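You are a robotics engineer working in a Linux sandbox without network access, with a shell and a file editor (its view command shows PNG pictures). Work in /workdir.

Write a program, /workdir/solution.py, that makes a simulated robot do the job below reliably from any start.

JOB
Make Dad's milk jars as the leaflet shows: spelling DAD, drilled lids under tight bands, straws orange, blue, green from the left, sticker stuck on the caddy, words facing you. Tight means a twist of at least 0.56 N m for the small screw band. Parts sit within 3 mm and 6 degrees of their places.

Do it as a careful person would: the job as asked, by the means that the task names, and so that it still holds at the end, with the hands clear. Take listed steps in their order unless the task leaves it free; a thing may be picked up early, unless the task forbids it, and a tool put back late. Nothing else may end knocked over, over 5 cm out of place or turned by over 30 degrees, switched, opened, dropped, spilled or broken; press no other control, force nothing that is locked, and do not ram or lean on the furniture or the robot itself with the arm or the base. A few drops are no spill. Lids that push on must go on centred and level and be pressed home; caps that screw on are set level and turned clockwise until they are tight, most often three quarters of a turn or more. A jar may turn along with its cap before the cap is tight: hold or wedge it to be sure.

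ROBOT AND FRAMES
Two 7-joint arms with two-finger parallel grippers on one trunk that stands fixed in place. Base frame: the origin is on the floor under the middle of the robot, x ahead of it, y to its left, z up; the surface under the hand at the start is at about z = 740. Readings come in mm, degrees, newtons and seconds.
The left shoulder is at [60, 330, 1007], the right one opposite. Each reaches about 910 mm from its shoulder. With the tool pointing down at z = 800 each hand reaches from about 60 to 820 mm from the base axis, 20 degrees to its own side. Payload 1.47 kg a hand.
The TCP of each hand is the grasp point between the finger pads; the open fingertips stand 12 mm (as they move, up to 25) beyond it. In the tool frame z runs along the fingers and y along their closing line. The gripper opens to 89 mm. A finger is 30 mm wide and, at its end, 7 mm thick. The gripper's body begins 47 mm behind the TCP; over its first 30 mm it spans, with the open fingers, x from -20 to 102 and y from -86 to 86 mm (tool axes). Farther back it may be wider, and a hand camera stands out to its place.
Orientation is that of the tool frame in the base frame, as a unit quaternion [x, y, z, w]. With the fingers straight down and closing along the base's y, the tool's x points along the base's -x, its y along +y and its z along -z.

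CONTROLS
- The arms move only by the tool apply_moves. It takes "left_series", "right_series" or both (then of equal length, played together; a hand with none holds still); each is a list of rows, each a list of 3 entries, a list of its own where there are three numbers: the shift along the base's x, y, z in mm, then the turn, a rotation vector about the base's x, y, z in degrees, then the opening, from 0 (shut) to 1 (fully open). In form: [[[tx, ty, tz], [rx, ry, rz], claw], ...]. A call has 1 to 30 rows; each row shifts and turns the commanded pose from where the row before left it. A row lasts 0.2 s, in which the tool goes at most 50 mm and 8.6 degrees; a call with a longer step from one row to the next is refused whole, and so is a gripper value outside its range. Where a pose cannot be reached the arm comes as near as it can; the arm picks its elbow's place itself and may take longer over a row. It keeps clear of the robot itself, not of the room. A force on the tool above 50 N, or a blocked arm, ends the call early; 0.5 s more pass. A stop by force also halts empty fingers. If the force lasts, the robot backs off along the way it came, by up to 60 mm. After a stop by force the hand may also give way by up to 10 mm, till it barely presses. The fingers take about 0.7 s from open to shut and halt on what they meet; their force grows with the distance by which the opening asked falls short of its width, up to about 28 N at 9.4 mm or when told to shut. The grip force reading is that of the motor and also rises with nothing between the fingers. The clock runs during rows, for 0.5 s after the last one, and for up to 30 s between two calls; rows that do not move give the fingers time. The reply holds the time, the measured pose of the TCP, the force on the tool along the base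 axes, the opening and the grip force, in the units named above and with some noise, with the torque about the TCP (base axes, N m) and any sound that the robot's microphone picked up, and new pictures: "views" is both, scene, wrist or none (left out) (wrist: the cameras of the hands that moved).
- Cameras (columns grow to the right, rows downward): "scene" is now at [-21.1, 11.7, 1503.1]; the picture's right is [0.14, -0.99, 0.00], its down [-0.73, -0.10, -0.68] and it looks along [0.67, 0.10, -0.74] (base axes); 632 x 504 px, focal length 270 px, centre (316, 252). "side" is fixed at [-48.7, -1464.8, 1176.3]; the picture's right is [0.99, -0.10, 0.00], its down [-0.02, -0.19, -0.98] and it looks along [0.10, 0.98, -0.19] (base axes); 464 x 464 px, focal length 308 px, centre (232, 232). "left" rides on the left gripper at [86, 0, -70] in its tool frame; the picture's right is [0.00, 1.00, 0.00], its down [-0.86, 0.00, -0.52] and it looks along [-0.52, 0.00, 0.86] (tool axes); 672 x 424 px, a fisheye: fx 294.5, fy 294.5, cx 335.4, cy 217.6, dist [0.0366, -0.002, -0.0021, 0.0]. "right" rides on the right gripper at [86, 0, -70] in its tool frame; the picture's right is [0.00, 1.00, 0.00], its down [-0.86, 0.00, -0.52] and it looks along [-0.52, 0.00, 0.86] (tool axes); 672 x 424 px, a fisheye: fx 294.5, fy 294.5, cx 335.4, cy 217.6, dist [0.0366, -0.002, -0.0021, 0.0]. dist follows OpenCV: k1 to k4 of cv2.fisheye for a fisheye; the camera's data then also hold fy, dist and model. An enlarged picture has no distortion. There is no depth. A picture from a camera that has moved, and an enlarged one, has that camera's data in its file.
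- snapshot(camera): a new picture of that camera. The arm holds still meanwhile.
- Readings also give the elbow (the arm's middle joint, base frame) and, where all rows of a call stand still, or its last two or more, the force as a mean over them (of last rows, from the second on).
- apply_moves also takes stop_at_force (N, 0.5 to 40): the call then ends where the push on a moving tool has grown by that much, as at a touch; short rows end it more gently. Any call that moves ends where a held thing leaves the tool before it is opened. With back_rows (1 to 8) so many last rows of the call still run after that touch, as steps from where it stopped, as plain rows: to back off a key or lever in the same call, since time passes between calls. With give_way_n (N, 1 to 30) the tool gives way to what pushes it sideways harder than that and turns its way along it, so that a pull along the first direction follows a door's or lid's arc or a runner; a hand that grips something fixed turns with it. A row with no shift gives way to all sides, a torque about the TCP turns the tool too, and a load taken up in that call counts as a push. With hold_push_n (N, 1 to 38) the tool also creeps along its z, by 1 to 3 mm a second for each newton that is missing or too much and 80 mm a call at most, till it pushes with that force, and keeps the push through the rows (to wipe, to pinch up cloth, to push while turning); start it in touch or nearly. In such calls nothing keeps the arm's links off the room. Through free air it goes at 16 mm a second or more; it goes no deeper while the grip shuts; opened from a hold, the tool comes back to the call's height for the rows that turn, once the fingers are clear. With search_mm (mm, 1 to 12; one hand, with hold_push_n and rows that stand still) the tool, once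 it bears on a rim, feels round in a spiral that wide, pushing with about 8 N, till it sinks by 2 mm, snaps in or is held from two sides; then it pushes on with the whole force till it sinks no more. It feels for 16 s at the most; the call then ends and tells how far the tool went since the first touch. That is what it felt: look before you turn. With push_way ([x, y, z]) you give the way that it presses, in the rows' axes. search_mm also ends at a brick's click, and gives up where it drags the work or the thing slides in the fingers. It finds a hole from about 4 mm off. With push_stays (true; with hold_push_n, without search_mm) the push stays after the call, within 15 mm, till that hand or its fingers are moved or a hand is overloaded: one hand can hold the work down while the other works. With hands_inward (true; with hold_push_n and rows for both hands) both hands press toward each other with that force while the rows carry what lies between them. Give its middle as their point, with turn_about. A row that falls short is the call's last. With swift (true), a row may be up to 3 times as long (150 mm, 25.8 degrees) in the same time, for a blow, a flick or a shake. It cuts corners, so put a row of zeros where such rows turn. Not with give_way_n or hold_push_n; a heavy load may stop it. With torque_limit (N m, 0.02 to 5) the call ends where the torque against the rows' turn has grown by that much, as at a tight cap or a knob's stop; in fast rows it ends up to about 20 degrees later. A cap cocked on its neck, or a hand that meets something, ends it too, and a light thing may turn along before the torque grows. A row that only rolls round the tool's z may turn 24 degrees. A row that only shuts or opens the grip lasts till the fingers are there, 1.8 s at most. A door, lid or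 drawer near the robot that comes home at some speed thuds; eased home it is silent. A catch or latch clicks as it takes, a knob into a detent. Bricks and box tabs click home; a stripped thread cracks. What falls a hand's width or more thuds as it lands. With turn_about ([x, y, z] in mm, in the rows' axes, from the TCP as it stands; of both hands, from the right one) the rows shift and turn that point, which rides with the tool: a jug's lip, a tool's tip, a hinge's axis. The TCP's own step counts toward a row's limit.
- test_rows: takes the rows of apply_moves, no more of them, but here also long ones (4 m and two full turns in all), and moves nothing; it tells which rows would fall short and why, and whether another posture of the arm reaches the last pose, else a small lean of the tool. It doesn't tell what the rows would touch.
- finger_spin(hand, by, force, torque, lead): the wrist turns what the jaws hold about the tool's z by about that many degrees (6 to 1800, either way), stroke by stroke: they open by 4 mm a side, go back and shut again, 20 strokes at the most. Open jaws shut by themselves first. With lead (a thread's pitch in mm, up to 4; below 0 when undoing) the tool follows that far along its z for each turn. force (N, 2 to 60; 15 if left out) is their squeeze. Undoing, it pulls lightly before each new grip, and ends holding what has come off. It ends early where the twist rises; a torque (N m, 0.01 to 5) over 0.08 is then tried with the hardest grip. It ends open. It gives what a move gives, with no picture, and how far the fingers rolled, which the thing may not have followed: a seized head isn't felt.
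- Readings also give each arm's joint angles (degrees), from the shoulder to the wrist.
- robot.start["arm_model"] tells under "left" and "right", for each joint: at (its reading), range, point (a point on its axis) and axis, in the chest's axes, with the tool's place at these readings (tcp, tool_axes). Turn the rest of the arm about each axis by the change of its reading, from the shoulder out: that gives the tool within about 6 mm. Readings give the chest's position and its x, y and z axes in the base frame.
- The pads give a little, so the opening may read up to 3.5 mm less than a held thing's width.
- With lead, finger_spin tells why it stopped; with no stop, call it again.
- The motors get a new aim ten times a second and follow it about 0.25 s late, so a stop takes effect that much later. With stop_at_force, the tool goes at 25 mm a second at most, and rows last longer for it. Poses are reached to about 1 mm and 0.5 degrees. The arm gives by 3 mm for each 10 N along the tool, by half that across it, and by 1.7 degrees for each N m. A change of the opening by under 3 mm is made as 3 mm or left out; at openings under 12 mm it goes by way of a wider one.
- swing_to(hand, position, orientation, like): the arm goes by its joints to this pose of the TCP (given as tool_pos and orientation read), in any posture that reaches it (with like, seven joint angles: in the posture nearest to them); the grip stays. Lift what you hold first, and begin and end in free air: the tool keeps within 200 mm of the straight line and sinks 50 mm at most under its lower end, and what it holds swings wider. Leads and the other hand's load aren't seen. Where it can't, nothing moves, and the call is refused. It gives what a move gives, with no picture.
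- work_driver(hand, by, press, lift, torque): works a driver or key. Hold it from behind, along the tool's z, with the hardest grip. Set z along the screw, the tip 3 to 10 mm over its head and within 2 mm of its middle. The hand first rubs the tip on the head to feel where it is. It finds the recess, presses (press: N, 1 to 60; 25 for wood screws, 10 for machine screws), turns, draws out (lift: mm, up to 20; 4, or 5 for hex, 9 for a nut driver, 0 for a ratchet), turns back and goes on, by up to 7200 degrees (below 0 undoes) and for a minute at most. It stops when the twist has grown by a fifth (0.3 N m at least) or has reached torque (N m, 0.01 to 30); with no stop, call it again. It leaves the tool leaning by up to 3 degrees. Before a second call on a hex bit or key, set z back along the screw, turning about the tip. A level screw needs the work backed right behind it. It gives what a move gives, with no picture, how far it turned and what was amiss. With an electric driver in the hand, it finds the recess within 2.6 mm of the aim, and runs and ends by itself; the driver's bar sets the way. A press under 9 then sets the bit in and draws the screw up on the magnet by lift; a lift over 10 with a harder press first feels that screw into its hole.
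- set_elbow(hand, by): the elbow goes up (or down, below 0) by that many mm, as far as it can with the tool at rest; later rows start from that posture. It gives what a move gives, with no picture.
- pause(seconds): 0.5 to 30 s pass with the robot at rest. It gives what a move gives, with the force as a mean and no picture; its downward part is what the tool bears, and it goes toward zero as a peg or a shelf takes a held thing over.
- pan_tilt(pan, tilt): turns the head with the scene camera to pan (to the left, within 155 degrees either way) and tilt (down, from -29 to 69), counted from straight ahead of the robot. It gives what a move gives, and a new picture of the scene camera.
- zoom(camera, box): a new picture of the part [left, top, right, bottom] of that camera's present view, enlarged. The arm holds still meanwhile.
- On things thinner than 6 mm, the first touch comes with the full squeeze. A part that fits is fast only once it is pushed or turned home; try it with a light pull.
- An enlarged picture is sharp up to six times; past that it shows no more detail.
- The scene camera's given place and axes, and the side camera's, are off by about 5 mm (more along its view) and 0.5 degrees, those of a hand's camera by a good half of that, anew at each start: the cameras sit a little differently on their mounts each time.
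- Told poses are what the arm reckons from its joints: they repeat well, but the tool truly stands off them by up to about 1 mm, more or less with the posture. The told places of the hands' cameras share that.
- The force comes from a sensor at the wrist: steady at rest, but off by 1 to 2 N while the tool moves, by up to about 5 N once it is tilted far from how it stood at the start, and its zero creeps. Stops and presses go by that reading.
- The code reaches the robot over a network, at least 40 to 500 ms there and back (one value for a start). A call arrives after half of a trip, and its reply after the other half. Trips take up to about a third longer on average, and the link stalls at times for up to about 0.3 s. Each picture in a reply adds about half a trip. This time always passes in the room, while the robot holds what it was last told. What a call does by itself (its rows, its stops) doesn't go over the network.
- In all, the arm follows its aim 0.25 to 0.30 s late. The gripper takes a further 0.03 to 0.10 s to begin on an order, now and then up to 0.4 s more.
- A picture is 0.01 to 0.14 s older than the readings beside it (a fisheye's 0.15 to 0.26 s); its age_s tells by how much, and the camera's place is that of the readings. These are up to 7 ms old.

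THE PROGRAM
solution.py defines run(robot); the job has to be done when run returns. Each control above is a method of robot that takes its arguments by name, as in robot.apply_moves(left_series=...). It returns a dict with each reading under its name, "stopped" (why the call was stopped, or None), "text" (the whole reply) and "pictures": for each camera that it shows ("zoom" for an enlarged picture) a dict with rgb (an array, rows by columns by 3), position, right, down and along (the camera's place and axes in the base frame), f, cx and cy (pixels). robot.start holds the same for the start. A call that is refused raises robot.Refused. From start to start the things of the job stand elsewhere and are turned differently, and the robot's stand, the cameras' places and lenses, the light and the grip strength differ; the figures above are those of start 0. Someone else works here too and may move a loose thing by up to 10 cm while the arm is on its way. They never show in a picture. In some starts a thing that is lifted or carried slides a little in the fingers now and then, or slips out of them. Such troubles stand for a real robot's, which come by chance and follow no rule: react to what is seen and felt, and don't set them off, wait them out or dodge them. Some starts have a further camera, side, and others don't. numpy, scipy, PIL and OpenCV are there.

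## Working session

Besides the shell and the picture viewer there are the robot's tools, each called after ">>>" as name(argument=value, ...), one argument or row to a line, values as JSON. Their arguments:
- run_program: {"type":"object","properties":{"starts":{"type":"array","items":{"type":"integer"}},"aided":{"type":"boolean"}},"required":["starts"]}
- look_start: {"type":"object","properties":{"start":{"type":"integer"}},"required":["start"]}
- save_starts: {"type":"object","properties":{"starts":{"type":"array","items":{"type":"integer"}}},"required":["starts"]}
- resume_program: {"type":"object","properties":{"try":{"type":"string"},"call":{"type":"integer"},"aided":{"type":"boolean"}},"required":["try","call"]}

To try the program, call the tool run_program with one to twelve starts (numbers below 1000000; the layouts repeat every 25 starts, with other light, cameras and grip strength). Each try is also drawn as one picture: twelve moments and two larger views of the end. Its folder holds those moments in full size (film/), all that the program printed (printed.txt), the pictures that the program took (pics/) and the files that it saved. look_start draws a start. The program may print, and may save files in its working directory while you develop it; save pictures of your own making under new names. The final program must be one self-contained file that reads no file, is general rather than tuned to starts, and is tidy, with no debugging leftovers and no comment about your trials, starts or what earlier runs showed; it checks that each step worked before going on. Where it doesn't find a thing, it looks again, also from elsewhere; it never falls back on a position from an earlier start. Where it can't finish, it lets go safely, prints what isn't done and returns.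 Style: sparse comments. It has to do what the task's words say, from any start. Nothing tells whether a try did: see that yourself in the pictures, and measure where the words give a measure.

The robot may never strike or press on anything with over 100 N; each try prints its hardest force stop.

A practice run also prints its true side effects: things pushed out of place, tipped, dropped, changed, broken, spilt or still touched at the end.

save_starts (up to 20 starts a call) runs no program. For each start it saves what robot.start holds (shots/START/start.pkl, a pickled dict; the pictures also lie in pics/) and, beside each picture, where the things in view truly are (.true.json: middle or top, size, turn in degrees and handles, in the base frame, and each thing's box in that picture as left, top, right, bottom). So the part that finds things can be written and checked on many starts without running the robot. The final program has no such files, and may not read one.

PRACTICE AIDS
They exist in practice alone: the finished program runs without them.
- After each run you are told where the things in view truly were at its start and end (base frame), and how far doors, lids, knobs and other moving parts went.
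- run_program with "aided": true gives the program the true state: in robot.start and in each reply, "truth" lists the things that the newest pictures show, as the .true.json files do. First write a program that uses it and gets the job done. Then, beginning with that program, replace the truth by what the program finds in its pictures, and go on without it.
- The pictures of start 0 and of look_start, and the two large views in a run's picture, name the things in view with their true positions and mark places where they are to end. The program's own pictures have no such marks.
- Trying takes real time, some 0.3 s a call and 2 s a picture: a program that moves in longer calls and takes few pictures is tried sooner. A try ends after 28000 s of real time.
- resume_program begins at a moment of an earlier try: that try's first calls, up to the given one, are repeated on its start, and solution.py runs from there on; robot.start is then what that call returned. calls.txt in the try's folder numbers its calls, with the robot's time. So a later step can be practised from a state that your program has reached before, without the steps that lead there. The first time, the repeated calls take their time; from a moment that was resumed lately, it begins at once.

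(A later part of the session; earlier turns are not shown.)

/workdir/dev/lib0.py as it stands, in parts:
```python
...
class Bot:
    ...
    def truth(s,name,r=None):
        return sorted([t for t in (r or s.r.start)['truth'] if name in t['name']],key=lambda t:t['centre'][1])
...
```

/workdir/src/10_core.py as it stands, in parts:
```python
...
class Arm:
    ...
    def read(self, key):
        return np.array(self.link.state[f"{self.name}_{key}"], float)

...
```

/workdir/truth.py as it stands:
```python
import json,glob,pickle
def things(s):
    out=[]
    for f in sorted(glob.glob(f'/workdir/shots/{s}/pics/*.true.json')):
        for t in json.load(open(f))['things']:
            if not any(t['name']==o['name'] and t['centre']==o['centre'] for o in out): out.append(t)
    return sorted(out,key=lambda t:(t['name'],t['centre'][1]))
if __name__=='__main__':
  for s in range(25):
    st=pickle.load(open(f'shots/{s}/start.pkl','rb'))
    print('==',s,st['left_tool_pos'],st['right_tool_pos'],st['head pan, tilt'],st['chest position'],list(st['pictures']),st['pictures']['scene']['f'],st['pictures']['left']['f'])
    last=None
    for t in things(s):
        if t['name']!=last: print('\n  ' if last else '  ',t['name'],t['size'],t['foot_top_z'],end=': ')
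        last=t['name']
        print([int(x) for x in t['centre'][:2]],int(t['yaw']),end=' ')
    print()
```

```bash
cd /workdir && sed -n 341,660p src/30_job.py; cat src/80_log.py
```

```text
        near_edge = right.pos + right.rot @ (offset - 17.7 * frame[:, 1])
        near_edge += self.caddy_rot[:, 1] * (self.caddy_rot[:, 1] @ (right.pos - near_edge))
        # With its tail, the near edge bears as if it ran a little aslant.
        behind = leaning(yaw(self.caddy_rot) + 175.5, 32, 180)
        stop = near_edge + (9 - tip_length(39)) * behind[:, 2] - 15 * behind[:, 0]
        left.move(stop - 50 * behind[:, 2] - 4 * behind[:, 0], behind, gap=39)
        left.settle(stop - 22 * behind[:, 2] - 4 * behind[:, 0], behind)
        left.move(stop - 4 * behind[:, 0], step=4, stop_at_force=3)
        left.move(stop + 1.5 * behind[:, 0], step=0.5, stop_at_force=1)

        right.opening, right.kept = 6, None
        right.shift(3 * UP, rows=2)
        right.shift(rows=3)
        right.shift(-15 * right.rot[:, 2], rows=15)
        right.shift(-6 * self.caddy_rot[:, 0], rows=3)
        left.shift(-6 * behind[:, 0], rows=2)
        left.shift(-20 * behind[:, 2], rows=2)
        left.move(self.on_caddy(30, 60, 930), down(0))
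        right.move(right.pos + (0, 0, 30))
        right.move(self.on_caddy(10, -130, 925))
        right.park()

    def press_sticker(self):
        left = self.left
        if self.tries:
            self.visit_caddy(left)
        heading = yaw(self.caddy_rot)
        left.move(self.on_caddy(DECK, 0, 820), down(heading), gap=0)
        for y in (0, 28, -28):
            left.move(self.on_caddy(DECK, y, 806))
            left.touch(790, 3, 3)
            left.press(25, 0.25)
            left.let_up()
        left.move(self.on_caddy(0, 0, 900), gap=FULL_GAP)
        self.caddy_pos, self.caddy_rot = self.see(left, CADDY, [self.caddy_pos], 12, self.caddy_rot)
        place = self.on_caddy(DECK, 0, CADDY_TOP + 0.5)
        pos, rot = self.see(left, STICKER, [place], 15, self.caddy_rot @ rz(-90))
        if apart(pos, place) > 3 or angle_between(rot[:, 1], self.caddy_rot[:, 0]) > 6:
            self.faults.append(f"the sticker is stuck {apart(pos, place):.0f} mm off its place")

    def examine_jar(self, pos, _):
        """Goes round a jar till its label shows; gives its place, its frame and its pocket."""
        arm = self.left
        if arm.pos[2] > 950 or apart(arm.pos, pos) > 150:
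            arm.rise(900)
            arm.swing(arm.within_reach(at(pos - 40 * way(0), 960)), down(arm.bearing(pos) + 150))
        for turn in (160, 70, -20, -110, 115, 25, -65, -155):
            heading = arm.bearing(pos) + turn
            arm.move(arm.within_reach(at(pos + 15 * way(heading), 885)), down(heading), gap=FULL_GAP)
            view = arm.look(pos, 85)
            score, pos, _ = JAR.spot(view, [at(pos, z) for z in JAR.heights], np.eye(3), 50)
            if score < SURE or any(apart(pos, self.on_caddy(POCKET_ROW, y, 0)) < 30 for y in self.filled):
                break
            score, letter, rot = read_label(view, pos)
            free = [y for y in POCKETS[::-1] if WORD[y] == letter and y not in self.filled]
            if score > SURE and free:
                return pos, rot, free[0]
        raise Trouble("no jar with a label that is wanted")

    def place_jar(self):
        arm = self.left
        if self.tries:
            self.visit_caddy(arm)
        pos, rot, y = self.find(arm, JAR, self.examine_jar)
        front = yaw(self.caddy_rot) + 180
        side = arm.easier_side(pos, yaw(rot), self.on_caddy(POCKET_ROW, y, 0), front)
        pos = self.look_down(arm, JAR_FROM_ABOVE, pos, yaw(rot) + side, 885)
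        pos[2] = min(JAR.heights, key=lambda z: abs(z - pos[2]))
        arm.settle(at(pos, 875), down(yaw(rot) + side), gap=69)
        self.see(arm, JAR, [pos], 4)
        if arm.touch(pos[2] + 11, 5):
            raise Trouble("the fingers met the jar")
        jar = Held(arm, JAR, pos, 54.3)

        low, hover = max(pos[2], TRAY + MILK_HEIGHT + 8) + 10, CADDY_TOP + MILK_HEIGHT + 8
        beside = self.on_caddy(DECK, 190, 0)
        clear = np.array([min(pos[0], 440.0), max(pos[1], beside[1]), 0])
        if any(self.over_caddy(point, 36) for point in np.linspace(pos, clear, 20)):
            low = max(low, hover)
        jar.bring(at(pos, low), yaw(rot) + side, 2)
        if not self.over_caddy(pos):
            jar.carry(at(clear, low), yaw(rot) + side)
            jar.carry(at(beside, low), front + side)
            jar.carry(at(beside, hover), front + side)
        jar.carry(self.on_caddy(DECK, y, hover), front + side)
        self.caddy_pos, self.caddy_rot = self.see(arm, CADDY, [self.caddy_pos], 12, self.caddy_rot)
        front = yaw(self.caddy_rot) + 180
        jar.carry(self.on_caddy(POCKET_ROW, y, hover), front + side)
        jar.bring(self.on_caddy(POCKET_ROW, y, hover - 3), front + side)
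        seat = POCKET_FLOOR + MILK_HEIGHT
        if jar.lower(seat - 8, 4) > seat + 8:
            arm.shift(rows=5, hold_push_n=6, search_mm=4)
            if jar.lower(seat - 8, 4) > seat + 8:
                arm.rise(arm.pos[2] + 8)
                jar.carry(self.on_caddy(DECK, y, hover), front + side)
                raise Trouble("the jar didn't go into its pocket")
        arm.grip(70)
        arm.rise(890)
        self.filled.append(y)
        if len(self.filled) == len(POCKETS):
            arm.park()

    def fetch(self, kind, width, reach_down, hint=None):
        """Takes a lid or a band with the fingertips this far under its top, and brings it beside the jars."""
        arm = self.right
        heading = (90, 90, 135, -135, 160)[self.tries]

        def examine(pos, _):
            if arm.pos[2] > 950:
                arm.swing(arm.within_reach(at(pos - 50 * way(0), 930)), down(heading))
            arm.move(arm.within_reach(at(pos - 35 * way(heading), 885)), down(heading), gap=FULL_GAP)
            pos, _ = self.see(arm, kind, [at(pos, z) for z in kind.heights], 40)
            return self.look_down(arm, kind, pos, heading, 880 if self.over_caddy(pos, 100) else 809)

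        pos = self.find(arm, kind, examine)
        pos[2] = min(kind.heights, key=lambda z: abs(z - pos[2]))
        held = self.take(kind, pos, heading, width, reach_down)
        arm.rise(arm.pos[2] + 20, step=10)
        arm.rise(822)
        if not self.over_caddy(pos, 100):
            arm.move(self.on_caddy(POCKET_ROW, -200, arm.pos[2]), down(90), step=30)
        arm.rise(897)
        return held

    def take(self, kind, pos, heading, width, reach_down):
        arm = self.right
        grip = pos + (tip_length(width) - reach_down) * UP
        arm.settle(grip + 25 * UP, down(heading), 0.5, gap=width + 14)
        if arm.touch(grip[2], 3, 4):
            if arm.pos[2] > grip[2] + 1.5:
                raise Trouble(f"the fingers met something beside the {kind.name}")
            arm.shift(3 * UP)
        return Held(arm, kind, pos, width)

    def place_lid(self, y):
        arm = self.right
        if self.tries:
            self.visit_caddy(arm)
        lid = self.fetch(LID, 46.8, 5)
        milk = self.look_down(arm, JAR_FROM_ABOVE, self.on_caddy(POCKET_ROW, y, POCKET_FLOOR + MILK_HEIGHT), 90, 897)
        for _ in range(3):
            lid.look()
            lid.bring(at(milk, LID_TOP + 8), 90, 0.3)
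            lid.lower(LID_TOP - 5, 2, 2)
            arm.grip(62)
            arm.rise(890)
            pos = self.look_down(arm, LID, at(milk, LID_TOP), 90, 897, 20)
            if apart(pos, milk) < 1.1:
                return
            lid = self.take(LID, at(pos, LID_TOP), 90, 46.8, 4)
            arm.rise(arm.pos[2] + 10, step=5)
        raise Trouble("the lid doesn't sit on the middle of its jar")

    def steady_caddy(self):
        """The left hand leans on the caddy's corner, so that it doesn't turn with a band."""
        if self.steadied:
            return
        arm = self.left
        self.right.park()
        self.visit_caddy(arm)
        slanted = leaning(yaw(self.caddy_rot) - 85, 55, 90)
        corner = self.on_caddy(-48, 101, CADDY_TOP + 6) - tip_length(0) * slanted[:, 2]
        arm.move(corner + (0, 150, 130), down(5), gap=0)
        arm.move(corner + (0, 100, 80), slanted)
        arm.settle(corner + 12 * UP, slanted, 1)
        if not arm.touch(corner[2] - 12, 2, 3):
            raise Trouble("the left hand missed the caddy")
        arm.press(15, 0.25, push_stays=True)
        self.steadied = True

    def place_band(self, y):
        arm = self.right
        self.steady_caddy()
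        band = self.fetch(BAND, 51.2, 10.7)
        lid = self.look_down(arm, LID, self.on_caddy(POCKET_ROW, y, LID_TOP), 90, 897)
        on_rim = LID_TOP + BAND_DEPTH
        self.turned = 0.0
        for miss in range(20):
            if miss % 6 == 0:
                band.bring(at(lid, on_rim + 8), 90, 2)
                band.look()
            spiral = 0.4 * np.sqrt(miss + (miss > 0)) * way(137.5 * miss)
            band.bring(at(lid, on_rim + 3) + spiral, 90, 0.3)
            if band.lower(on_rim - 13, 3, 2) < on_rim - 5:
                return
            arm.shift(3 * UP)
        raise Trouble("the band doesn't go over the lid")

    def tighten(self, y):
        arm = self.right
        if self.tries:
            self.steady_caddy()
            arm.swing(self.on_caddy(POCKET_ROW, y, 930), down(90))
            top = self.look_down(arm, BAND, self.on_caddy(POCKET_ROW, y, LID_TOP + 4), 90, 897)
            self.take(BAND, top, 90, 51.2, 10.7).lower(LID_TOP - 2, 3, 2)
        try:
            rolled, twist = arm.spin(720, 0.8)
            self.turned += rolled
            if twist and self.turned < 200:
                self.turned -= arm.spin(-self.turned - 30, 0.8)[0]
                raise Trouble("the band jammed on its thread")
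            if twist < TIGHT:
                raise Trouble("the band isn't tight")
            # The jar turns with the band as far as its pocket lets it: then back to the middle of its play.
            slack = arm.read("torque")[2]
            arm.grip(0)
            for _ in range(14):
                arm.shift(turn=-1.5)
                if arm.read("torque")[2] - slack > 0.3:
                    break
            arm.shift(turn=6.3, rows=2)
        finally:
            arm.grip(66)
        arm.rise(900)

    def take_straw(self, colour):
        """Draws a straw from its holder; gives its lower end in the tool's frame and its hole."""
        arm = self.left
        slanted = leaning(-45, 15, 180)
        to_tips = tip_length(7) * slanted[:, 2]
        for eye in (None, None, arm):
            arm.park()
            score, top = best(search_straw(view, at(middle, 900), 115, colour, 240, 2.0)
                              for view, middle in self.overview(eye))
            if score > 0.18:
                break
        else:
            raise Trouble(f"no {colour} straw was found")
        arm.swing(at(top - 140 * way(0), 990), down(135))
        views = []
        for offset in (25 * way(135) + 55 * way(225), 10 * way(135)):
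            arm.move(top + offset + 16 * UP - to_tips, slanted, gap=FULL_GAP)
            views.append(arm.look(top - 50 * UP, 85))
            score, top = search_straw(views[-1], top, 115, colour, 45, 1.0)
            if score < 0.18:
                raise Trouble(f"the {colour} straw is not where it was")
        score, grip, axis = straw_axis(views, top - 20 * UP, -85, 10)
        if score < SURE or apart(grip, top) > 15:
            raise Trouble(f"the {colour} straw doesn't show clearly")
        arm.settle(grip + 32 * UP - to_tips, slanted, 1, gap=30)
        if arm.move(grip - to_tips, step=5, stop_at_force=3) or abs(arm.grip(0) - 6.8) > 2:
            arm.grip(30)
            raise Trouble(f"the fingers missed the {colour} straw")
        arm.kept = arm.rot.T @ (grip - (STRAW_LENGTH - 20) * axis - arm.pos)
        arm.move(arm.pos + 45 * axis, step=10)
        arm.move(arm.pos + (-90, 0, 60), step=25)

    def place_straw(self, y):
        arm = self.left
        if self.steadied:
            self.let_go()
        if self.tries:
            self.visit_caddy(self.right)
            self.right.park()
            if arm.kept is None and self.straw_stands(y):
                return
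        if arm.kept is None:
            self.take_straw(STRAWS[y])
        slanted = leaning(-80, 15, 180)
        hole = self.on_caddy(POCKET_ROW, y, LID_TOP)
        arm.move(self.on_caddy(POCKET_ROW, 200, LID_TOP + 25) - slanted @ arm.kept, slanted, step=30)
        arm.move(hole + 22 * UP - slanted @ arm.kept, step=30)
        for _ in range(8):
            hole, place, axis = self.sight_straw(hole)
            turn = turning(axis, UP)
            arm.settle(hole + turn @ (arm.pos - place), turn @ arm.rot, 0.4, arm.rot.T @ (place - arm.pos))
            if apart(hole, place) < 1.5 and angle_between(axis, UP) < 1.5:
                above = arm.pos
                if not (arm.touch(above[2] - 14, 1.5) or arm.touch(above[2] - 32, 1.5, 1.5)):
                    break
                arm.move(above)
        else:
            raise Trouble("the straw doesn't go into the hole")
        if not arm.touch(above[2] - 104, 1.5):
            arm.touch(above[2] - 126, 1.5, 1.5)
        arm.kept = None
        arm.grip(30)
        arm.rise(arm.pos[2] + 45)
        if not self.straw_stands(y):
            raise Trouble("the straw doesn't stand in its jar")

    def sight_straw(self, hole):
        """The hole, where the straw points at its height and the straw's direction, as the hand and the head see them."""
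        if not self.left.holding:
            raise Trouble("the straw is not in the hand")
        views = [self.left.look(hole + 30 * UP, 60), self.head.look(hole + 45 * UP, 85)]
        for view in views:
            score, seen, _ = SHUT_TOP.spot(view, [hole + UP], np.eye(3), 25, depth=0)
            if score < 0.7 * SURE:
                raise Trouble("the lid's hole doesn't show")
            _, seen, _ = fit(HOLE, [view], seen - UP, np.eye(3), (0.5, 0.5, 0, 0, 0, 0), 0.5)
            if view is views[0]:
                hole = seen
            view.origin += hole - seen
        score, place, axis = straw_axis(views, hole, 28, 95)
        if score < SURE:
            raise Trouble("the straw doesn't show in the hand")
        return hole, place, axis

    def straw_stands(self, y):
        top = self.on_caddy(POCKET_ROW, y, STRAW_TOP)
        return search_straw(self.head.look(top - 30 * UP, 85), top, 40, STRAWS[y], 20, 1.0)[0] > 0.15

    def inspect(self):
        self.left.park()
        self.right.park()
        for y in POCKETS:
            if not self.straw_stands(y):
                self.faults.append(f"the {STRAWS[y]} straw doesn't stand in its jar")


def run(robot):
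    job = Job(robot)
    steps = list(job.steps())
    while steps and job.attempt(*steps[0]):
        steps.pop(0)
    if steps:
        job.let_go(for_good=True)
    for undone in job.faults + [name for name, _ in steps]:
        print("Not done:", undone)


# ================= DEV ONLY
import json, time, os, sys, pickle, base64
np.set_printoptions(precision=2, suppress=True, linewidth=200)
class Dev:
    n = 0; peeks = 0; tag = ''; truth = []; t0 = time.time(); step = ''; job = None; h = 'left'
def say(*a):
    with open('say.txt', 'a') as f: print('#%d %ds' % (Dev.n, time.time() - Dev.t0), *a, file=f)
def where():
    f = sys._getframe(2); out = []
    while f:
        if f.f_code.co_qualname.startswith(('Job.', 'Held.')) and f.f_code.co_name not in ('attempt', 'find'): out.append(f.f_code.co_name)
        f = f.f_back
    return '.'.join(out[::-1])
_call = Link.call
def _logged(self, control, **k):
    Dev.n += 1
    try: r = _call(self, control, **k)
    except Trouble as t: say('REFUSED', t); Dev.n -= 1; raise
    s = self.state; h = Dev.h = Dev.h if control == 'pause' else 'left' if 'left_series' in k or 'left' in (k.get('hand'), k.get('camera')) else 'right'
    if r.get('stopped') or 'stop_at_force' in k or 'hold_push_n' in k or control == 'finger_spin':
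        say('  ', where(), h, s[h + '_tool_pos'], 'F', s[h + '_contact_force'], 'T', s[h + '_torque'], 'gap', s[h + '_finger_gap'], (r.get('stopped') or '')[:70])
    with open('moves.txt', 'a') as f:
        rows = k.get(h + '_series')
        what = ('n%d d%s r%s g%.1f' % (len(rows), np.sum([x[0] for x in rows], 0), np.sum([x[1] for x in rows], 0), rows[-1][2] * FULL_GAP)) if rows else ''
        opts = {a: b for a, b in k.items() if not a.endswith('_series') and a not in ('like', 'orientation', 'box', 'push_way')}
        print('#%d %.1f' % (Dev.n, s['time']), where(), control, h[0], what, opts or '', *(() if r.get('pictures') else ('->', s[h + '_tool_pos'], 'F', s[h + '_contact_force'], 'T', s[h + '_torque'], 'g', s[h + '_finger_gap'], 'j', np.round(s[h + '_joint angles']).astype(int), (r.get('stopped') or '')[:90])), file=f)
    if any(where().endswith(t) for t in PEEK) and not r.get('pictures'):
        Dev.n += 1; Dev.peeks += 0
        q = self.robot.zoom(camera='scene', box=Dev.job.head.whole.box(at(Dev.job.caddy_pos, 800), 150))
        with open('log.jsonl', 'a') as f: f.write(json.dumps(dict(n=Dev.n, tag='peek', step=Dev.step, cam='scene', name='zoom', truth=q.get('truth', []), time=s['time'], lens={}, state={k: v for k, v in s.items() if k.startswith(('left', 'right'))})) + '\n')
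        with open('moves.txt', 'a') as f: print('      PEEK', [(t['name'][-7:], ts(t)) for t in q.get('truth', []) if apart(t['centre'], Dev.job.caddy_pos) < 130], file=f)
    if control == 'finger_spin' or 'search_mm' in k: say(r['text'].split('\n')[-3:])
    for l in r.get('text', '').split('\n'):
        if any(w in l for w in ('sound', 'heard', 'thud', 'click', 'crack')): say('SOUND', l)
    if r.get('pictures'):
        Dev.truth = r.get('truth', [])
        with open('log.jsonl', 'a') as f:
            f.write(json.dumps(dict(n=Dev.n, tag=where(), step=Dev.step, cam=k.get('camera', 'scene'), name=list(r['pictures'])[0], truth=Dev.truth, time=s['time'],
                lens={a.name: a.lens_error.tolist() for a in (Dev.job.left, Dev.job.right)} if Dev.job else {},
                state={k: v for k, v in s.items() if k.startswith(('left', 'right'))})) + '\n')
    return r
Link.call = _logged
def T(name, near, r=60):
    return sorted([t for t in Dev.truth if name in t['name'] and apart(t['centre'], near) < r], key=lambda t: np.linalg.norm(np.subtract(t['centre'], near)))
def ts(t): return 'true %s yaw %d tilt %d z %s' % (t['centre'][:2], t['yaw'], t['tilt'], t['foot_top_z'])
_spot = Kind.spot
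def _spot2(self, view, guesses, rot, reach, *a, **k):
    s, p, R = _spot(self, view, guesses, rot, reach, *a, **k)
    t = T({'jar': 'mason', 'lid': 'drilled', 'lid under its band': 'drilled'}.get(self.name, self.name), p)
    say(where(), self.name, '%.2f' % s, p, 'yaw %.1f tilt %.1f' % (yaw(R), angle_between(R[:, 2], UP)), ts(t[0]) if t else '')
    return s, p, R
Kind.spot = _spot2
def _wrap(name):
    f = globals()[name]
    def g(*a, **k):
        r = f(*a, **k); say(where(), name, *[('%.2f' % x if isinstance(x, float) else 'yaw %.1f' % yaw(x) if np.ndim(x) == 2 else x) for x in r]); return r
    globals()[name] = g
for _n in ('read_label', 'search_straw', 'straw_axis', 'find_fingers'): _wrap(_n)
_hl = Held.look
def _hl2(self):
    a = self.offset; _hl(self); t = T({'jar': 'mason', 'lid': 'drilled'}.get(self.kind.name, self.kind.name), self.pos)
    say(where(), 'held', self.kind.name, self.offset, 'slide', self.offset - a, 'tilt %.1f' % angle_between(self.frame[:, 2], -UP), 'pos', self.pos, ts(t[0]) if t else '')
Held.look = _hl2
_sv = Job.survey
def _sv2(self, kind, arm=None):
    h = _sv(self, kind, arm); say('survey', kind.name, ' '.join('%.2f(%d,%d)' % (s, p[0], p[1]) for s, p, _ in h[:6])); return h
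Job.survey = _sv2
_ti = Trouble.__init__
def _ti2(self, *a): _ti(self, *a); say('TROUBLE', where(), *a)
Trouble.__init__ = _ti2
RESUME = None; PEEK = ()
def run(robot):
    if 'left_tool_pos' not in robot.start: robot.start = robot.pause(seconds=0.5); Dev.n += 1
    Dev.job = job = Job(robot); steps = list(job.steps()); K = {k.name: k for k in (CADDY, STICKER, JAR, LID, BAND)}
    if RESUME:
        st = min(json.loads(RESUME), key=lambda s: abs(s['time'] - robot.start['time'])); steps = steps[[n for n, _ in steps].index(st['step']):]; Dev.n += st['n']
        for a in (job.left, job.right): a.lens_error = np.array(st[a.name][0]); a.opening = st[a.name][1]
        job.caddy_pos, job.caddy_rot = map(np.array, st['caddy']); job.filled = st['filled']; job.turned = st.get('turned', 0); job.steadied = st['steadied']
        job.leads = {K[k]: [(s, np.array(p), np.array(r)) for s, p, r in v] for k, v in st['leads'].items()}
    while steps and steps[0][0] != globals().get('UNTIL'):
        Dev.step = steps[0][0]; say('=====', Dev.step, 'time', job.link.state['time'])
        with open('state.jsonl', 'a') as f:
            f.write(json.dumps(dict(step=Dev.step, n=Dev.n - Dev.peeks, t=job.link.state['time'], caddy=[job.caddy_pos.tolist(), job.caddy_rot.tolist()], filled=job.filled, turned=job.turned, steadied=job.steadied,
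                leads={k.name: [(s, p.tolist(), r.tolist()) for s, p, r in v] for k, v in job.leads.items()},
                **{a.name: (a.lens_error.tolist(), a.opening) for a in (job.left, job.right)})) + '\n')
        if not job.attempt(*steps[0]): break
        steps.pop(0)
    say('END', job.faults, [n for n, _ in steps])
```

```bash
cd /workdir && grep -n "TROUBLE\|END" runs/040_start*/say.txt | cut -c1-200; echo; sed -n '/laying the sticker/,$p' runs/040_start34/say.txt | cut -c1-220 | head -40
```

```text
runs/040_start28/say.txt:218:#621 1984s END [] []
runs/040_start31/say.txt:221:#654 2700s END [] []
runs/040_start34/say.txt:15:#52 90s TROUBLE lay_sticker.peel_sticker.see the sticker is not where it was
runs/040_start34/say.txt:21:#78 127s TROUBLE lay_sticker.peel_sticker.see the sticker is not where it was
runs/040_start34/say.txt:27:#104 164s TROUBLE lay_sticker.peel_sticker.see the sticker is not where it was
runs/040_start34/say.txt:28:#109 170s END [] ['laying the sticker', 'pressing the sticker on', 'jar 1', 'jar 2', 'jar 3', 'lid 1', 'lid 2', 'lid 3', 'band 1', 'tightening band 1', 'band 2', 'tightenin
runs/040_start36/say.txt:222:#668 2839s END ['the sticker is stuck 4 mm off its place'] []
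runs/040_start37/say.txt:47:#154 416s TROUBLE place_jar the fingers met the jar
runs/040_start37/say.txt:60:#188 476s TROUBLE place_jar the fingers met the jar
runs/040_start37/say.txt:75:#225 544s TROUBLE place_jar the fingers met the jar
runs/040_start37/say.txt:76:#230 554s END [] ['jar 1', 'jar 2', 'jar 3', 'lid 1', 'lid 2', 'lid 3', 'band 1', 'tightening band 1', 'band 2', 'tightening band 2', 'band 3', 'tightening band 3', 'the gr
runs/040_start41/say.txt:227:#654 2030s END [] []
runs/040_start45/say.txt:230:#704 3087s END [] []
runs/040_start46/say.txt:226:#641 2215s END [] []

#40 73s ===== laying the sticker time 62.8
#43 76s survey sticker 0.85(561,-263) 0.53(828,-19) 0.45(830,-123) 0.45(810,176) 0.45(743,-82) 0.42(824,369)
#47 82s lay_sticker.peel_sticker.examine.see sticker 0.79 [ 564.42 -267.73  785.95] yaw -90.0 tilt 0.0 true [563.0, -270.0] yaw -90 tilt 0 z [786.0, 787.0]
#52 90s lay_sticker.peel_sticker.see sticker 0.42 [ 564.07 -267.85  785.28] yaw -90.5 tilt 0.0 true [563.0, -270.0] yaw -90 tilt 0 z [786.0, 787.0]
#52 90s TROUBLE lay_sticker.peel_sticker.see the sticker is not where it was
#60 102s survey caddy 0.83(421,-2) 0.66(474,-2) 0.61(421,-73) 0.55(421,70) 0.51(829,-73) 0.50(535,-243)
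#65 108s lay_sticker.visit_caddy.measure_caddy.see caddy 0.83 [427.37  -4.35 773.51] yaw 0.5 tilt 0.0 true [428.0, -4.0] yaw -90 tilt 0 z [740.0, 774.0]
#69 114s survey sticker 0.85(561,-263) 0.53(828,-19) 0.45(810,176) 0.45(830,-123) 0.44(743,-82) 0.42(824,369)
#73 119s lay_sticker.peel_sticker.examine.see sticker 0.79 [ 564.52 -267.93  786.2 ] yaw -89.9 tilt 0.0 true [563.0, -270.0] yaw -90 tilt 0 z [786.0, 787.0]
#78 127s lay_sticker.peel_sticker.see sticker 0.41 [ 564.1  -267.76  785.22] yaw -90.5 tilt 0.0 true [563.0, -270.0] yaw -90 tilt 0 z [786.0, 787.0]
#78 127s TROUBLE lay_sticker.peel_sticker.see the sticker is not where it was
#86 138s survey caddy 0.83(421,-2) 0.66(471,0) 0.61(421,-73) 0.55(421,70) 0.51(829,-73) 0.50(535,-243)
#91 145s lay_sticker.visit_caddy.measure_caddy.see caddy 0.83 [427.22  -4.38 773.45] yaw 0.5 tilt 0.0 true [428.0, -4.0] yaw -90 tilt 0 z [740.0, 774.0]
#95 150s survey sticker 0.85(561,-263) 0.53(830,-19) 0.46(830,-123) 0.45(743,-82) 0.45(810,176) 0.44(804,76)
#99 156s lay_sticker.peel_sticker.examine.see sticker 0.79 [ 564.52 -267.94  786.03] yaw -90.0 tilt 0.0 true [563.0, -270.0] yaw -90 tilt 0 z [786.0, 787.0]
#104 164s lay_sticker.peel_sticker.see sticker 0.41 [ 563.97 -267.65  785.49] yaw -90.5 tilt 0.0 true [563.0, -270.0] yaw -90 tilt 0 z [786.0, 787.0]
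#104 164s TROUBLE lay_sticker.peel_sticker.see the sticker is not where it was
#109 170s END [] ['laying the sticker', 'pressing the sticker on', 'jar 1', 'jar 2', 'jar 3', 'lid 1', 'lid 2', 'lid 3', 'band 1', 'tightening band 1', 'band 2', 'tightening band 2', 'band 3', 'tightening band 3', 'the g
```

```bash
cd /workdir && sed -n '/===== jar 1/,$p' runs/040_start37/say.txt | cut -c1-220 | head -60; cat dev/lg.py; cat dev/t7.py | head -60
```

```text
#128 359s ===== jar 1 time 194.0
#132 367s survey jar 0.67(617,132) 0.63(603,225) 0.55(576,297)
#136 374s place_jar.examine_jar jar 0.67 [567.7  292.46 805.7 ] yaw 0.0 tilt 0.0 true [569.0, 292.0] yaw 3 tilt 0 z [746.0, 841.0]
#136 376s place_jar.examine_jar read_label 0.16 D yaw 105.9
#139 383s place_jar.examine_jar jar 0.66 [569.39 293.66 805.97] yaw 0.0 tilt 0.0 true [569.0, 292.0] yaw 3 tilt 0 z [746.0, 841.0]
#139 384s place_jar.examine_jar read_label 0.16 A yaw 117.3
#142 390s place_jar.examine_jar jar 0.74 [570.31 291.55 806.07] yaw 0.0 tilt 0.0 true [569.0, 292.0] yaw 3 tilt 0 z [746.0, 841.0]
#142 391s place_jar.examine_jar read_label 0.41 D yaw -81.5
#145 398s place_jar.examine_jar jar 0.67 [568.54 290.43 806.41] yaw 0.0 tilt 0.0 true [569.0, 292.0] yaw 3 tilt 0 z [746.0, 841.0]
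#145 399s place_jar.examine_jar read_label 0.82 D yaw -86.4
#148 407s place_jar.look_down.see jar 0.56 [569.87 292.07 806.26] yaw 0.0 tilt 0.0 true [569.0, 292.0] yaw 3 tilt 0 z [746.0, 841.0]
#153 412s place_jar.see jar 0.67 [570.3  292.01 805.93] yaw 0.0 tilt 0.0 true [569.0, 292.0] yaw 3 tilt 0 z [746.0, 841.0]
#154 416s    place_jar left [570.5, 292.3, 825.5] F [0.3, 0.0, 0.2] T [0.01, 0.04, 0.03] gap 68.8 stopped in row 16 (left hand): the force on the tool changed by as muc
#154 416s TROUBLE place_jar the fingers met the jar
#162 427s survey caddy 0.85(433,-2) 0.67(483,-2) 0.64(433,70) 0.56(433,-73) 0.53(489,70) 0.52(868,292)
#167 435s place_jar.visit_caddy.measure_caddy.see caddy 0.86 [428.43  -4.15 773.35] yaw 0.2 tilt 0.0 true [429.0, -5.0] yaw -90 tilt 0 z [740.0, 774.0]
#171 443s survey jar 0.67(617,132) 0.63(603,225) 0.56(576,297)
#175 449s place_jar.examine_jar jar 0.67 [567.71 292.74 806.01] yaw 0.0 tilt 0.0 true [569.0, 292.0] yaw 3 tilt 0 z [746.0, 841.0]
#175 449s place_jar.examine_jar read_label 0.16 D yaw 106.2
#178 456s place_jar.examine_jar jar 0.67 [569.53 293.46 805.76] yaw 0.0 tilt 0.0 true [569.0, 292.0] yaw 3 tilt 0 z [746.0, 841.0]
#178 456s place_jar.examine_jar read_label 0.16 A yaw 117.2
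#181 463s place_jar.examine_jar jar 0.74 [570.33 291.52 806.21] yaw 0.0 tilt 0.0 true [569.0, 292.0] yaw 3 tilt 0 z [746.0, 841.0]
#181 464s place_jar.examine_jar read_label 0.69 D yaw -86.8
#184 468s place_jar.look_down.see jar 0.56 [569.99 292.17 806.33] yaw 0.0 tilt 0.0 true [569.0, 292.0] yaw 3 tilt 0 z [746.0, 841.0]
#187 472s place_jar.see jar 0.68 [569.89 292.03 805.83] yaw 0.0 tilt 0.0 true [569.0, 292.0] yaw 3 tilt 0 z [746.0, 841.0]
#188 476s    place_jar left [570.6, 291.9, 825.2] F [0.1, -0.1, 0.0] T [0.03, 0.02, 0.02] gap 68.8 stopped in row 16 (left hand): the force on the tool changed by as muc
#188 476s TROUBLE place_jar the fingers met the jar
#196 487s survey caddy 0.85(433,-2) 0.67(483,-2) 0.65(433,70) 0.57(433,-73) 0.53(489,70) 0.52(868,292)
#201 493s place_jar.visit_caddy.measure_caddy.see caddy 0.86 [428.22  -4.07 773.48] yaw 0.2 tilt 0.0 true [429.0, -5.0] yaw -90 tilt 0 z [740.0, 774.0]
#205 501s survey jar 0.67(617,132) 0.63(603,225) 0.55(576,297)
#209 508s place_jar.examine_jar jar 0.67 [567.73 292.53 805.85] yaw 0.0 tilt 0.0 true [569.0, 292.0] yaw 3 tilt 0 z [746.0, 841.0]
#209 509s place_jar.examine_jar read_label 0.19 D yaw -160.6
#212 515s place_jar.examine_jar jar 0.67 [569.48 293.4  805.95] yaw 0.0 tilt 0.0 true [569.0, 292.0] yaw 3 tilt 0 z [746.0, 841.0]
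#212 516s place_jar.examine_jar read_label 0.17 A yaw 114.1
#215 522s place_jar.examine_jar jar 0.74 [570.34 291.44 806.04] yaw 0.0 tilt 0.0 true [569.0, 292.0] yaw 3 tilt 0 z [746.0, 841.0]
#215 523s place_jar.examine_jar read_label 0.41 D yaw -81.6
#218 530s place_jar.examine_jar jar 0.67 [568.08 290.43 806.48] yaw 0.0 tilt 0.0 true [569.0, 292.0] yaw 3 tilt 0 z [746.0, 841.0]
#218 531s place_jar.examine_jar read_label 0.82 D yaw -86.5
#221 537s place_jar.look_down.see jar 0.57 [569.78 292.05 806.16] yaw 0.0 tilt 0.0 true [569.0, 292.0] yaw 3 tilt 0 z [746.0, 841.0]
#224 541s place_jar.see jar 0.68 [570.24 292.08 805.61] yaw 0.0 tilt 0.0 true [569.0, 292.0] yaw 3 tilt 0 z [746.0, 841.0]
#225 544s    place_jar left [570.0, 292.2, 823.8] F [-0.2, 0.2, 0.1] T [-0.02, -0.02, 0.01] gap 68.8 stopped in row 16 (left hand): the force on the tool changed by as muc
#225 544s TROUBLE place_jar the fingers met the jar
#230 554s END [] ['jar 1', 'jar 2', 'jar 3', 'lid 1', 'lid 2', 'lid 3', 'band 1', 'tightening band 1', 'band 2', 'tightening band 2', 'band 3', 'tightening band 3', 'the green straw', 'the blue straw', 'the orange straw'
import json,glob,sys,os,cv2,numpy as np
np.set_printoptions(precision=2,suppress=True,linewidth=200)
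def entries(run,tag=None):
    out=[]
    if not run.startswith('/'): run='/workdir/runs/'+run
    L=[json.loads(l) for l in open(run+'/log.jsonl')]
    F=sorted([f[:-5] for f in glob.glob(run+'/pics/*.json') if 'true' not in f],key=lambda f:int(os.path.basename(f).split('_')[0]))[-len(L):]
    for e,f in zip(L,F):
        assert f.endswith(e['name']),(f,e['n'])
        e['path']=f
        if tag is None or e['tag']==tag or (tag.endswith('*') and e['tag'].startswith(tag[:-1])):
            e['run']=run;out.append(e)
    return out
def epath(e): return e['path']
def pic(e):
    f=epath(e);p=json.load(open(f+'.json'));p['rgb']=cv2.imread(f+'.png')[...,::-1].copy();return p
def tile(ims,out,cols=3,w=None):
    if w: ims=[cv2.resize(i,None,fx=w/i.shape[1],fy=w/i.shape[1],interpolation=cv2.INTER_AREA) for i in ims]
    H=max(i.shape[0] for i in ims);W=max(i.shape[1] for i in ims);rows=(len(ims)+cols-1)//cols
    o=np.zeros((rows*H,cols*W,3),np.uint8)
    for k,i in enumerate(ims): o[k//cols*H:k//cols*H+i.shape[0],k%cols*W:k%cols*W+i.shape[1]]=i[...,::-1] if i.ndim==3 else i[...,None]
    cv2.imwrite(out,o)
if __name__=='__main__':
    run=sys.argv[1];ims=[]
    for t in sys.argv[4:]:
        sel=None
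        if ':' in t: t,sel=t.split(':');sel=[int(x) for x in sel.split(',')]
        E=entries(run,t)
        for e in (E if sel is None else [E[i] for i in sel]):
            im=pic(e)['rgb'];im=(255*(im/255.)**.75).astype(np.uint8);cv2.putText(im,'%d %s'%(e['n'],e['tag']),(5,20),0,.7,(255,255,0),2);ims.append(im)
    tile(ims,'/workdir/pics/m.png',int(sys.argv[2]),int(sys.argv[3]))
exec(open('/workdir/dev/pv.py').read())
def V(e):
    return view(e,{k:np.array(v) for k,v in e['lens'].items()})
if __name__=='__main__':
    ims=[]
    for r in ('033_start10','033_start6'):
        for tag in ('place_jar.examine_jar','place_jar.look_down.see'):
            e=entries(r,tag)[0];v=V(e);p,R=tool(e)
            t=tr(e,'mason',p)[0];c=at(t['centre'],805)
            print(t,v.origin,[fit(o,[v],c,np.eye(3),np.array([3,3,2,0,0,0]),1.5)[:2] for o in (MILK,GLASS)])
            ims+=[gam(v.rgb),draw(v,(MILK+GLASS).placed(c))]
    tile(ims,'pics/m.png',4,400)
```

```bash
cd /workdir && grep -n "^#15[0-4] " runs/040_start37/moves.txt | cut -c1-260; python3 - <<'E'
exec(open('/workdir/truth.py').read()) if 0 else None
import truth
for t in truth.things(12): print(t['name'], t['centre'], t.get('yaw'), t.get('size'), t.get('foot_top_z'))
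E
python3 dev/lg.py 040_start37 3 520 place_jar.examine_jar:3 place_jar.look_down.see:0 place_jar.see:0
```

```text
150:#150 237.3 place_jar pause l  {'seconds': 0.5} -> [569.3, 291.8, 874.9] F [0.2, -0.2, 0.1] T [0.03, 0.04, 0.01] g 68.8 j [-11  14  16 115  -5  51  12] 
151:#151 238.2 place_jar apply_moves l n1 d[0.57 0.27 0.1 ] r[0. 0. 0.] g69.0  -> [570.2, 291.9, 875.0] F [0.2, -0.1, 0.1] T [0.01, 0.04, 0.01] g 68.8 j [-11  15  16 115  -5  51  12] 
152:#152 239.3 place_jar pause l  {'seconds': 0.5} -> [570.2, 291.9, 875.0] F [0.1, -0.1, 0.0] T [0.02, 0.02, 0.01] g 68.8 j [-11  15  16 115  -5  51  12] 
153:#153 239.3 place_jar.see zoom l  {'camera': 'left'}
154:#154 243.4 place_jar apply_moves l n18 d[  0.   0. -59.] r[0. 0. 0.] g69.0 {'stop_at_force': 5} -> [570.5, 292.3, 825.5] F [0.3, 0.0, 0.2] T [0.01, 0.04, 0.03] g 68.8 j [-10  20  15 117  -7  44  13] stopped in row 16 (left hand): the force on the tool chan
jar tray [655.0, 220.0, 760.0] -90.0 [300.0, 290.0, 40.0] [740.0, 780.0]
lid tray [650.0, -385.0, 763.0] -89.0 [300.0, 290.0, 46.0] [740.0, 786.0]
oak jar caddy [633.0, -71.0, 757.0] -138.0 [230.0, 132.0, 34.0] [740.0, 774.0]
small drilled lid [657.0, -474.0, 759.0] -89.0 [47.0, 47.0, 3.0] [758.0, 761.0]
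small drilled lid [655.0, -382.0, 759.0] -89.0 [47.0, 47.0, 3.0] [758.0, 761.0]
small drilled lid [653.0, -290.0, 759.0] -89.0 [47.0, 47.0, 3.0] [758.0, 761.0]
small mason jar [610.0, 127.0, 793.0] -90.0 [54.0, 54.0, 95.0] [746.0, 841.0]
small mason jar [595.0, 220.0, 793.0] -90.0 [54.0, 54.0, 95.0] [746.0, 841.0]
small mason jar [569.0, 292.0, 793.0] 3.0 [54.0, 54.0, 95.0] [746.0, 841.0]
small screw band [744.0, -472.0, 753.0] -89.0 [51.0, 51.0, 14.0] [746.0, 760.0]
small screw band [742.0, -380.0, 753.0] -89.0 [51.0, 51.0, 14.0] [746.0, 760.0]
small screw band [740.0, -288.0, 753.0] -89.0 [51.0, 51.0, 14.0] [746.0, 760.0]
speech bubble sticker [565.0, -368.0, 786.0] -89.0 [84.0, 38.0, 0.0] [786.0, 787.0]
striped straw [760.0, 200.0, 825.0] -90.0 [7.0, 7.0, 150.0] [750.0, 900.0]
striped straw [760.0, 260.0, 825.0] -90.0 [7.0, 7.0, 150.0] [750.0, 900.0]
striped straw [760.0, 320.0, 825.0] -90.0 [7.0, 7.0, 150.0] [750.0, 900.0]
```

View /workdir/pics/m.png

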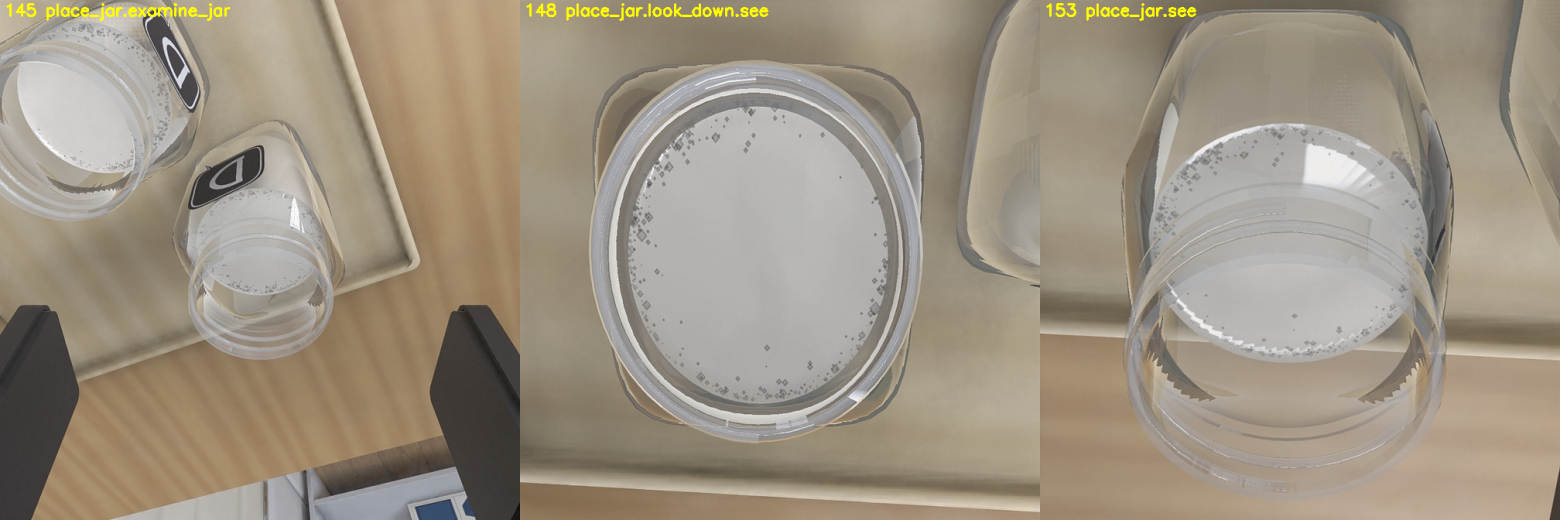

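```bash
cd /workdir && python3 - <<'E'
import truth,numpy as np
for s in range(25):
    T=truth.things(s)
    J=sorted([t for t in T if 'mason' in t['name']],key=lambda t:t['centre'][1])
    o=[]
    for t in J:
        a=np.radians(t['yaw']-90); u=np.array([np.cos(a),np.sin(a)]); v=np.array([-u[1],u[0]])
        b=[(int(abs(d@u)),int(abs(d@v))) for d in [np.subtract(q['centre'][:2],t['centre'][:2]) for q in J if q is not t] if abs(d@v)<60 and abs(d@u)<110]
        o.append('%d,%d,%d %s'%(*t['centre'][:2],t['yaw'],b or ''))
    print(s,' | '.join(o))
E
python3 dev/lg.py 040_start34 3 520 lay_sticker.peel_sticker.see:0,1 lay_sticker.peel_sticker.examine.see:0; grep -h "peel_sticker.see sticker" runs/0[34]*/say.txt runs/03*/printed.txt | cut -c1-150
```

```text
0 607,229,-89  | 590,322,-89  | 551,434,120 
1 598,204,-91  | 584,297,-91  | 550,382,22 [(91, 0)]
2 607,234,-87  | 587,326,-87  | 607,412,-85 
3 609,228,-88  | 591,321,-88  | 599,414,-88 
4 612,224,-90  | 597,317,-90  | 563,406,-134 [(86, 40)]
5 600,194,-92  | 588,287,-92  | 587,395,86 
6 610,127,-90  | 595,220,-90  | 577,322,111 
7 602,216,-92  | 591,309,-92  | 547,407,123 
8 605,219,-86  | 584,311,-86  | 588,405,-86 
9 603,236,-92  | 591,330,-92  | 592,445,9 
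10 604,268,-91  | 592,362,-91  | 584,454,79 
11 610,227,-90  | 595,320,-90  | 572,497,-1 
12 610,127,-90  | 595,220,-90  | 569,292,3 [(73, 22)]
13 588,208,-95  | 581,302,-95  | 556,415,5 
14 590,228,-95  | 583,322,-95  | 550,432,-40 
15 606,220,-89  | 589,312,-89  | 556,396,145 
16 610,227,-90  | 595,320,-90  | 548,404,137 
17 607,227,-84  | 583,318,-84  | 545,418,103 
18 604,216,-89  | 588,309,-89  | 597,402,-89 
19 610,122,-89  | 594,215,-89  | 603,308,-89 
20 594,256,-92  | 581,349,-92  | 594,442,-92 
21 599,221,-89  | 582,314,-89  | 589,407,-89 
22 610,227,-90  | 595,320,-90  | 586,432,-124 
23 610,227,-90  | 595,320,-90  | 605,413,-90 
24 601,234,-91  | 588,327,-91  | 548,441,-62 
#52 93s lay_sticker.peel_sticker.see sticker 0.48 [ 570.6  -259.56  785.63] yaw -90.1 tilt 0.0 true [570.0, -261.0] yaw -90 tilt 0 z [786.0, 787.0]
#59 128s lay_sticker.peel_sticker.see sticker 0.49 [ 570.71 -259.57  785.44] yaw -90.1 tilt 0.0 true [570.0, -261.0] yaw -90 tilt 0 z [786.0, 787.0]
#52 79s lay_sticker.peel_sticker.see sticker 0.50 [ 564.6 -360.2  785.9] yaw -92.5 tilt 0.0 true [563.0, -361.0] yaw -92 tilt 0 z [786.0, 787.0]
#59 116s lay_sticker.peel_sticker.see sticker 0.50 [ 564.4  -360.1   785.85] yaw -92.4 tilt 0.0 true [563.0, -361.0] yaw -92 tilt 0 z [786.0, 787.0]
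#52 90s lay_sticker.peel_sticker.see sticker 0.42 [ 564.07 -267.85  785.28] yaw -90.5 tilt 0.0 true [563.0, -270.0] yaw -90 tilt 0 z [786.0, 787.0]
#78 127s lay_sticker.peel_sticker.see sticker 0.41 [ 564.1  -267.76  785.22] yaw -90.5 tilt 0.0 true [563.0, -270.0] yaw -90 tilt 0 z [786.0, 787.0]
#104 164s lay_sticker.peel_sticker.see sticker 0.41 [ 563.97 -267.65  785.49] yaw -90.5 tilt 0.0 true [563.0, -270.0] yaw -90 tilt 0 z [786.0, 787.0]
#52 98s lay_sticker.peel_sticker.see sticker 0.49 [ 572.12 -253.19  786.53] yaw -90.0 tilt 0.0 true [571.0, -254.0] yaw -90 tilt 0 z [786.0, 787.0]
#59 138s lay_sticker.peel_sticker.see sticker 0.49 [ 571.98 -253.21  786.5 ] yaw -90.0 tilt 0.0 true [571.0, -254.0] yaw -90 tilt 0 z [786.0, 787.0]
#52 92s lay_sticker.peel_sticker.see sticker 0.49 [ 565.84 -366.34  786.16] yaw -88.5 tilt 0.0 true [565.0, -368.0] yaw -89 tilt 0 z [786.0, 787.0]
#59 128s lay_sticker.peel_sticker.see sticker 0.49 [ 565.84 -366.29  786.11] yaw -88.5 tilt 0.0 true [565.0, -368.0] yaw -89 tilt 0 z [786.0, 787.0]
#52 88s lay_sticker.peel_sticker.see sticker 0.49 [ 571.05 -260.09  785.61] yaw -90.3 tilt 0.0 true [570.0, -261.0] yaw -90 tilt 0 z [786.0, 787.0]
#59 124s lay_sticker.peel_sticker.see sticker 0.49 [ 571.03 -260.13  785.53] yaw -90.3 tilt 0.0 true [570.0, -261.0] yaw -90 tilt 0 z [786.0, 787.0]
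#52 108s lay_sticker.peel_sticker.see sticker 0.49 [ 571.3  -210.15  784.28] yaw -90.5 tilt 0.0 true [570.0, -210.0] yaw -90 tilt 0 z [786.0, 787.0]
#59 149s lay_sticker.peel_sticker.see sticker 0.50 [ 571.42 -210.25  784.16] yaw -90.5 tilt 0.0 true [570.0, -211.0] yaw -90 tilt 0 z [786.0, 787.0]
#52 93s lay_sticker.peel_sticker.see sticker 0.46 [ 571.48 -259.57  784.98] yaw -89.4 tilt 0.0 true [570.0, -260.0] yaw -90 tilt 0 z [786.0, 787.0]
#59 135s lay_sticker.peel_sticker.see sticker 0.47 [ 571.52 -259.59  784.89] yaw -89.5 tilt 0.0 true [570.0, -261.0] yaw -90 tilt 0 z [786.0, 787.0]
#45 78s stick_sticker.peel_sticker.see sticker 0.46 [ 570.17 -208.65  785.94] yaw -89.9 tilt 0.0 true [570.0, -210.0] yaw -90 tilt 0 z [786.0, 787.0]
#51 107s stick_sticker.peel_sticker.see sticker 0.48 [ 570.23 -208.72  786.14] yaw -90.1 tilt 0.0 true [570.0, -210.0] yaw -90 tilt 0 z [786.0, 787.0]
#49 79s stick_sticker.peel_sticker.see sticker 0.48 [ 563.94 -360.52  785.78] yaw -92.2 tilt 0.0 true [563.0, -361.0] yaw -92 tilt 0 z [786.0, 787.0]
#48 67s stick_sticker.peel_sticker.see sticker 0.46 [ 570.   -208.34  785.67] yaw -90.1 tilt 0.0 true [570.0, -210.0] yaw -90 tilt 0 z [786.0, 787.0]
#54 96s stick_sticker.peel_sticker.see sticker 0.47 [ 570.11 -208.76  786.15] yaw -90.2 tilt 0.0 true [570.0, -210.0] yaw -90 tilt 0 z [786.0, 787.0]
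#45 76s stick_sticker.peel_sticker.see sticker 0.47 [ 570.95 -209.36  785.85] yaw -90.1 tilt 0.0 true [570.0, -210.0] yaw -90 tilt 0 z [786.0, 787.0]
#52 107s stick_sticker.peel_sticker.see sticker 0.48 [ 570.67 -208.94  786.27] yaw -90.0 tilt 0.0 true [570.0, -210.0] yaw -90 tilt 0 z [786.0, 787.0]
#45 73s stick_sticker.peel_sticker.see sticker 0.46 [ 563.29 -360.46  784.07] yaw -92.2 tilt 0.0 true [563.0, -361.0] yaw -92 tilt 0 z [786.0, 787.0]
#51 104s stick_sticker.peel_sticker.see sticker 0.47 [ 564.07 -360.14  785.4 ] yaw -92.3 tilt 0.0 true [563.0, -361.0] yaw -92 tilt 0 z [786.0, 787.0]
#52 86s lay_sticker.peel_sticker.see sticker 0.45 [ 565.32 -272.59  785.89] yaw -89.3 tilt 0.0 true [564.0, -274.0] yaw -89 tilt 0 z [786.0, 787.0]
#59 124s lay_sticker.peel_sticker.see sticker 0.46 [ 565.32 -272.62  785.73] yaw -89.3 tilt 0.0 true [564.0, -274.0] yaw -89 tilt 0 z [786.0, 787.0]
#52 85s lay_sticker.peel_sticker.see sticker 0.46 [ 567.22 -349.3   786.07] yaw -91.9 tilt 0.0 true [565.0, -351.0] yaw -92 tilt 0 z [786.0, 787.0]
#59 127s lay_sticker.peel_sticker.see sticker 0.46 [ 567.15 -349.33  786.05] yaw -91.8 tilt 0.0 true [565.0, -351.0] yaw -92 tilt 0 z [786.0, 787.0]
#52 94s lay_sticker.peel_sticker.see sticker 0.48 [ 560.98 -244.91  785.19] yaw -91.2 tilt 0.0 true [558.0, -246.0] yaw -91 tilt 0 z [786.0, 787.0]
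#59 132s lay_sticker.peel_sticker.see sticker 0.48 [ 560.99 -244.88  785.1 ] yaw -91.2 tilt 0.0 true [558.0, -246.0] yaw -91 tilt 0 z [786.0, 787.0]
#52 91s lay_sticker.peel_sticker.see sticker 0.49 [ 570.85 -258.01  785.93] yaw -89.8 tilt 0.0 true [570.0, -260.0] yaw -90 tilt 0 z [786.0, 787.0]
#59 135s lay_sticker.peel_sticker.see sticker 0.50 [ 571.04 -257.95  785.83] yaw -89.7 tilt 0.0 true [570.0, -260.0] yaw -90 tilt 0 z [786.0, 787.0]
```

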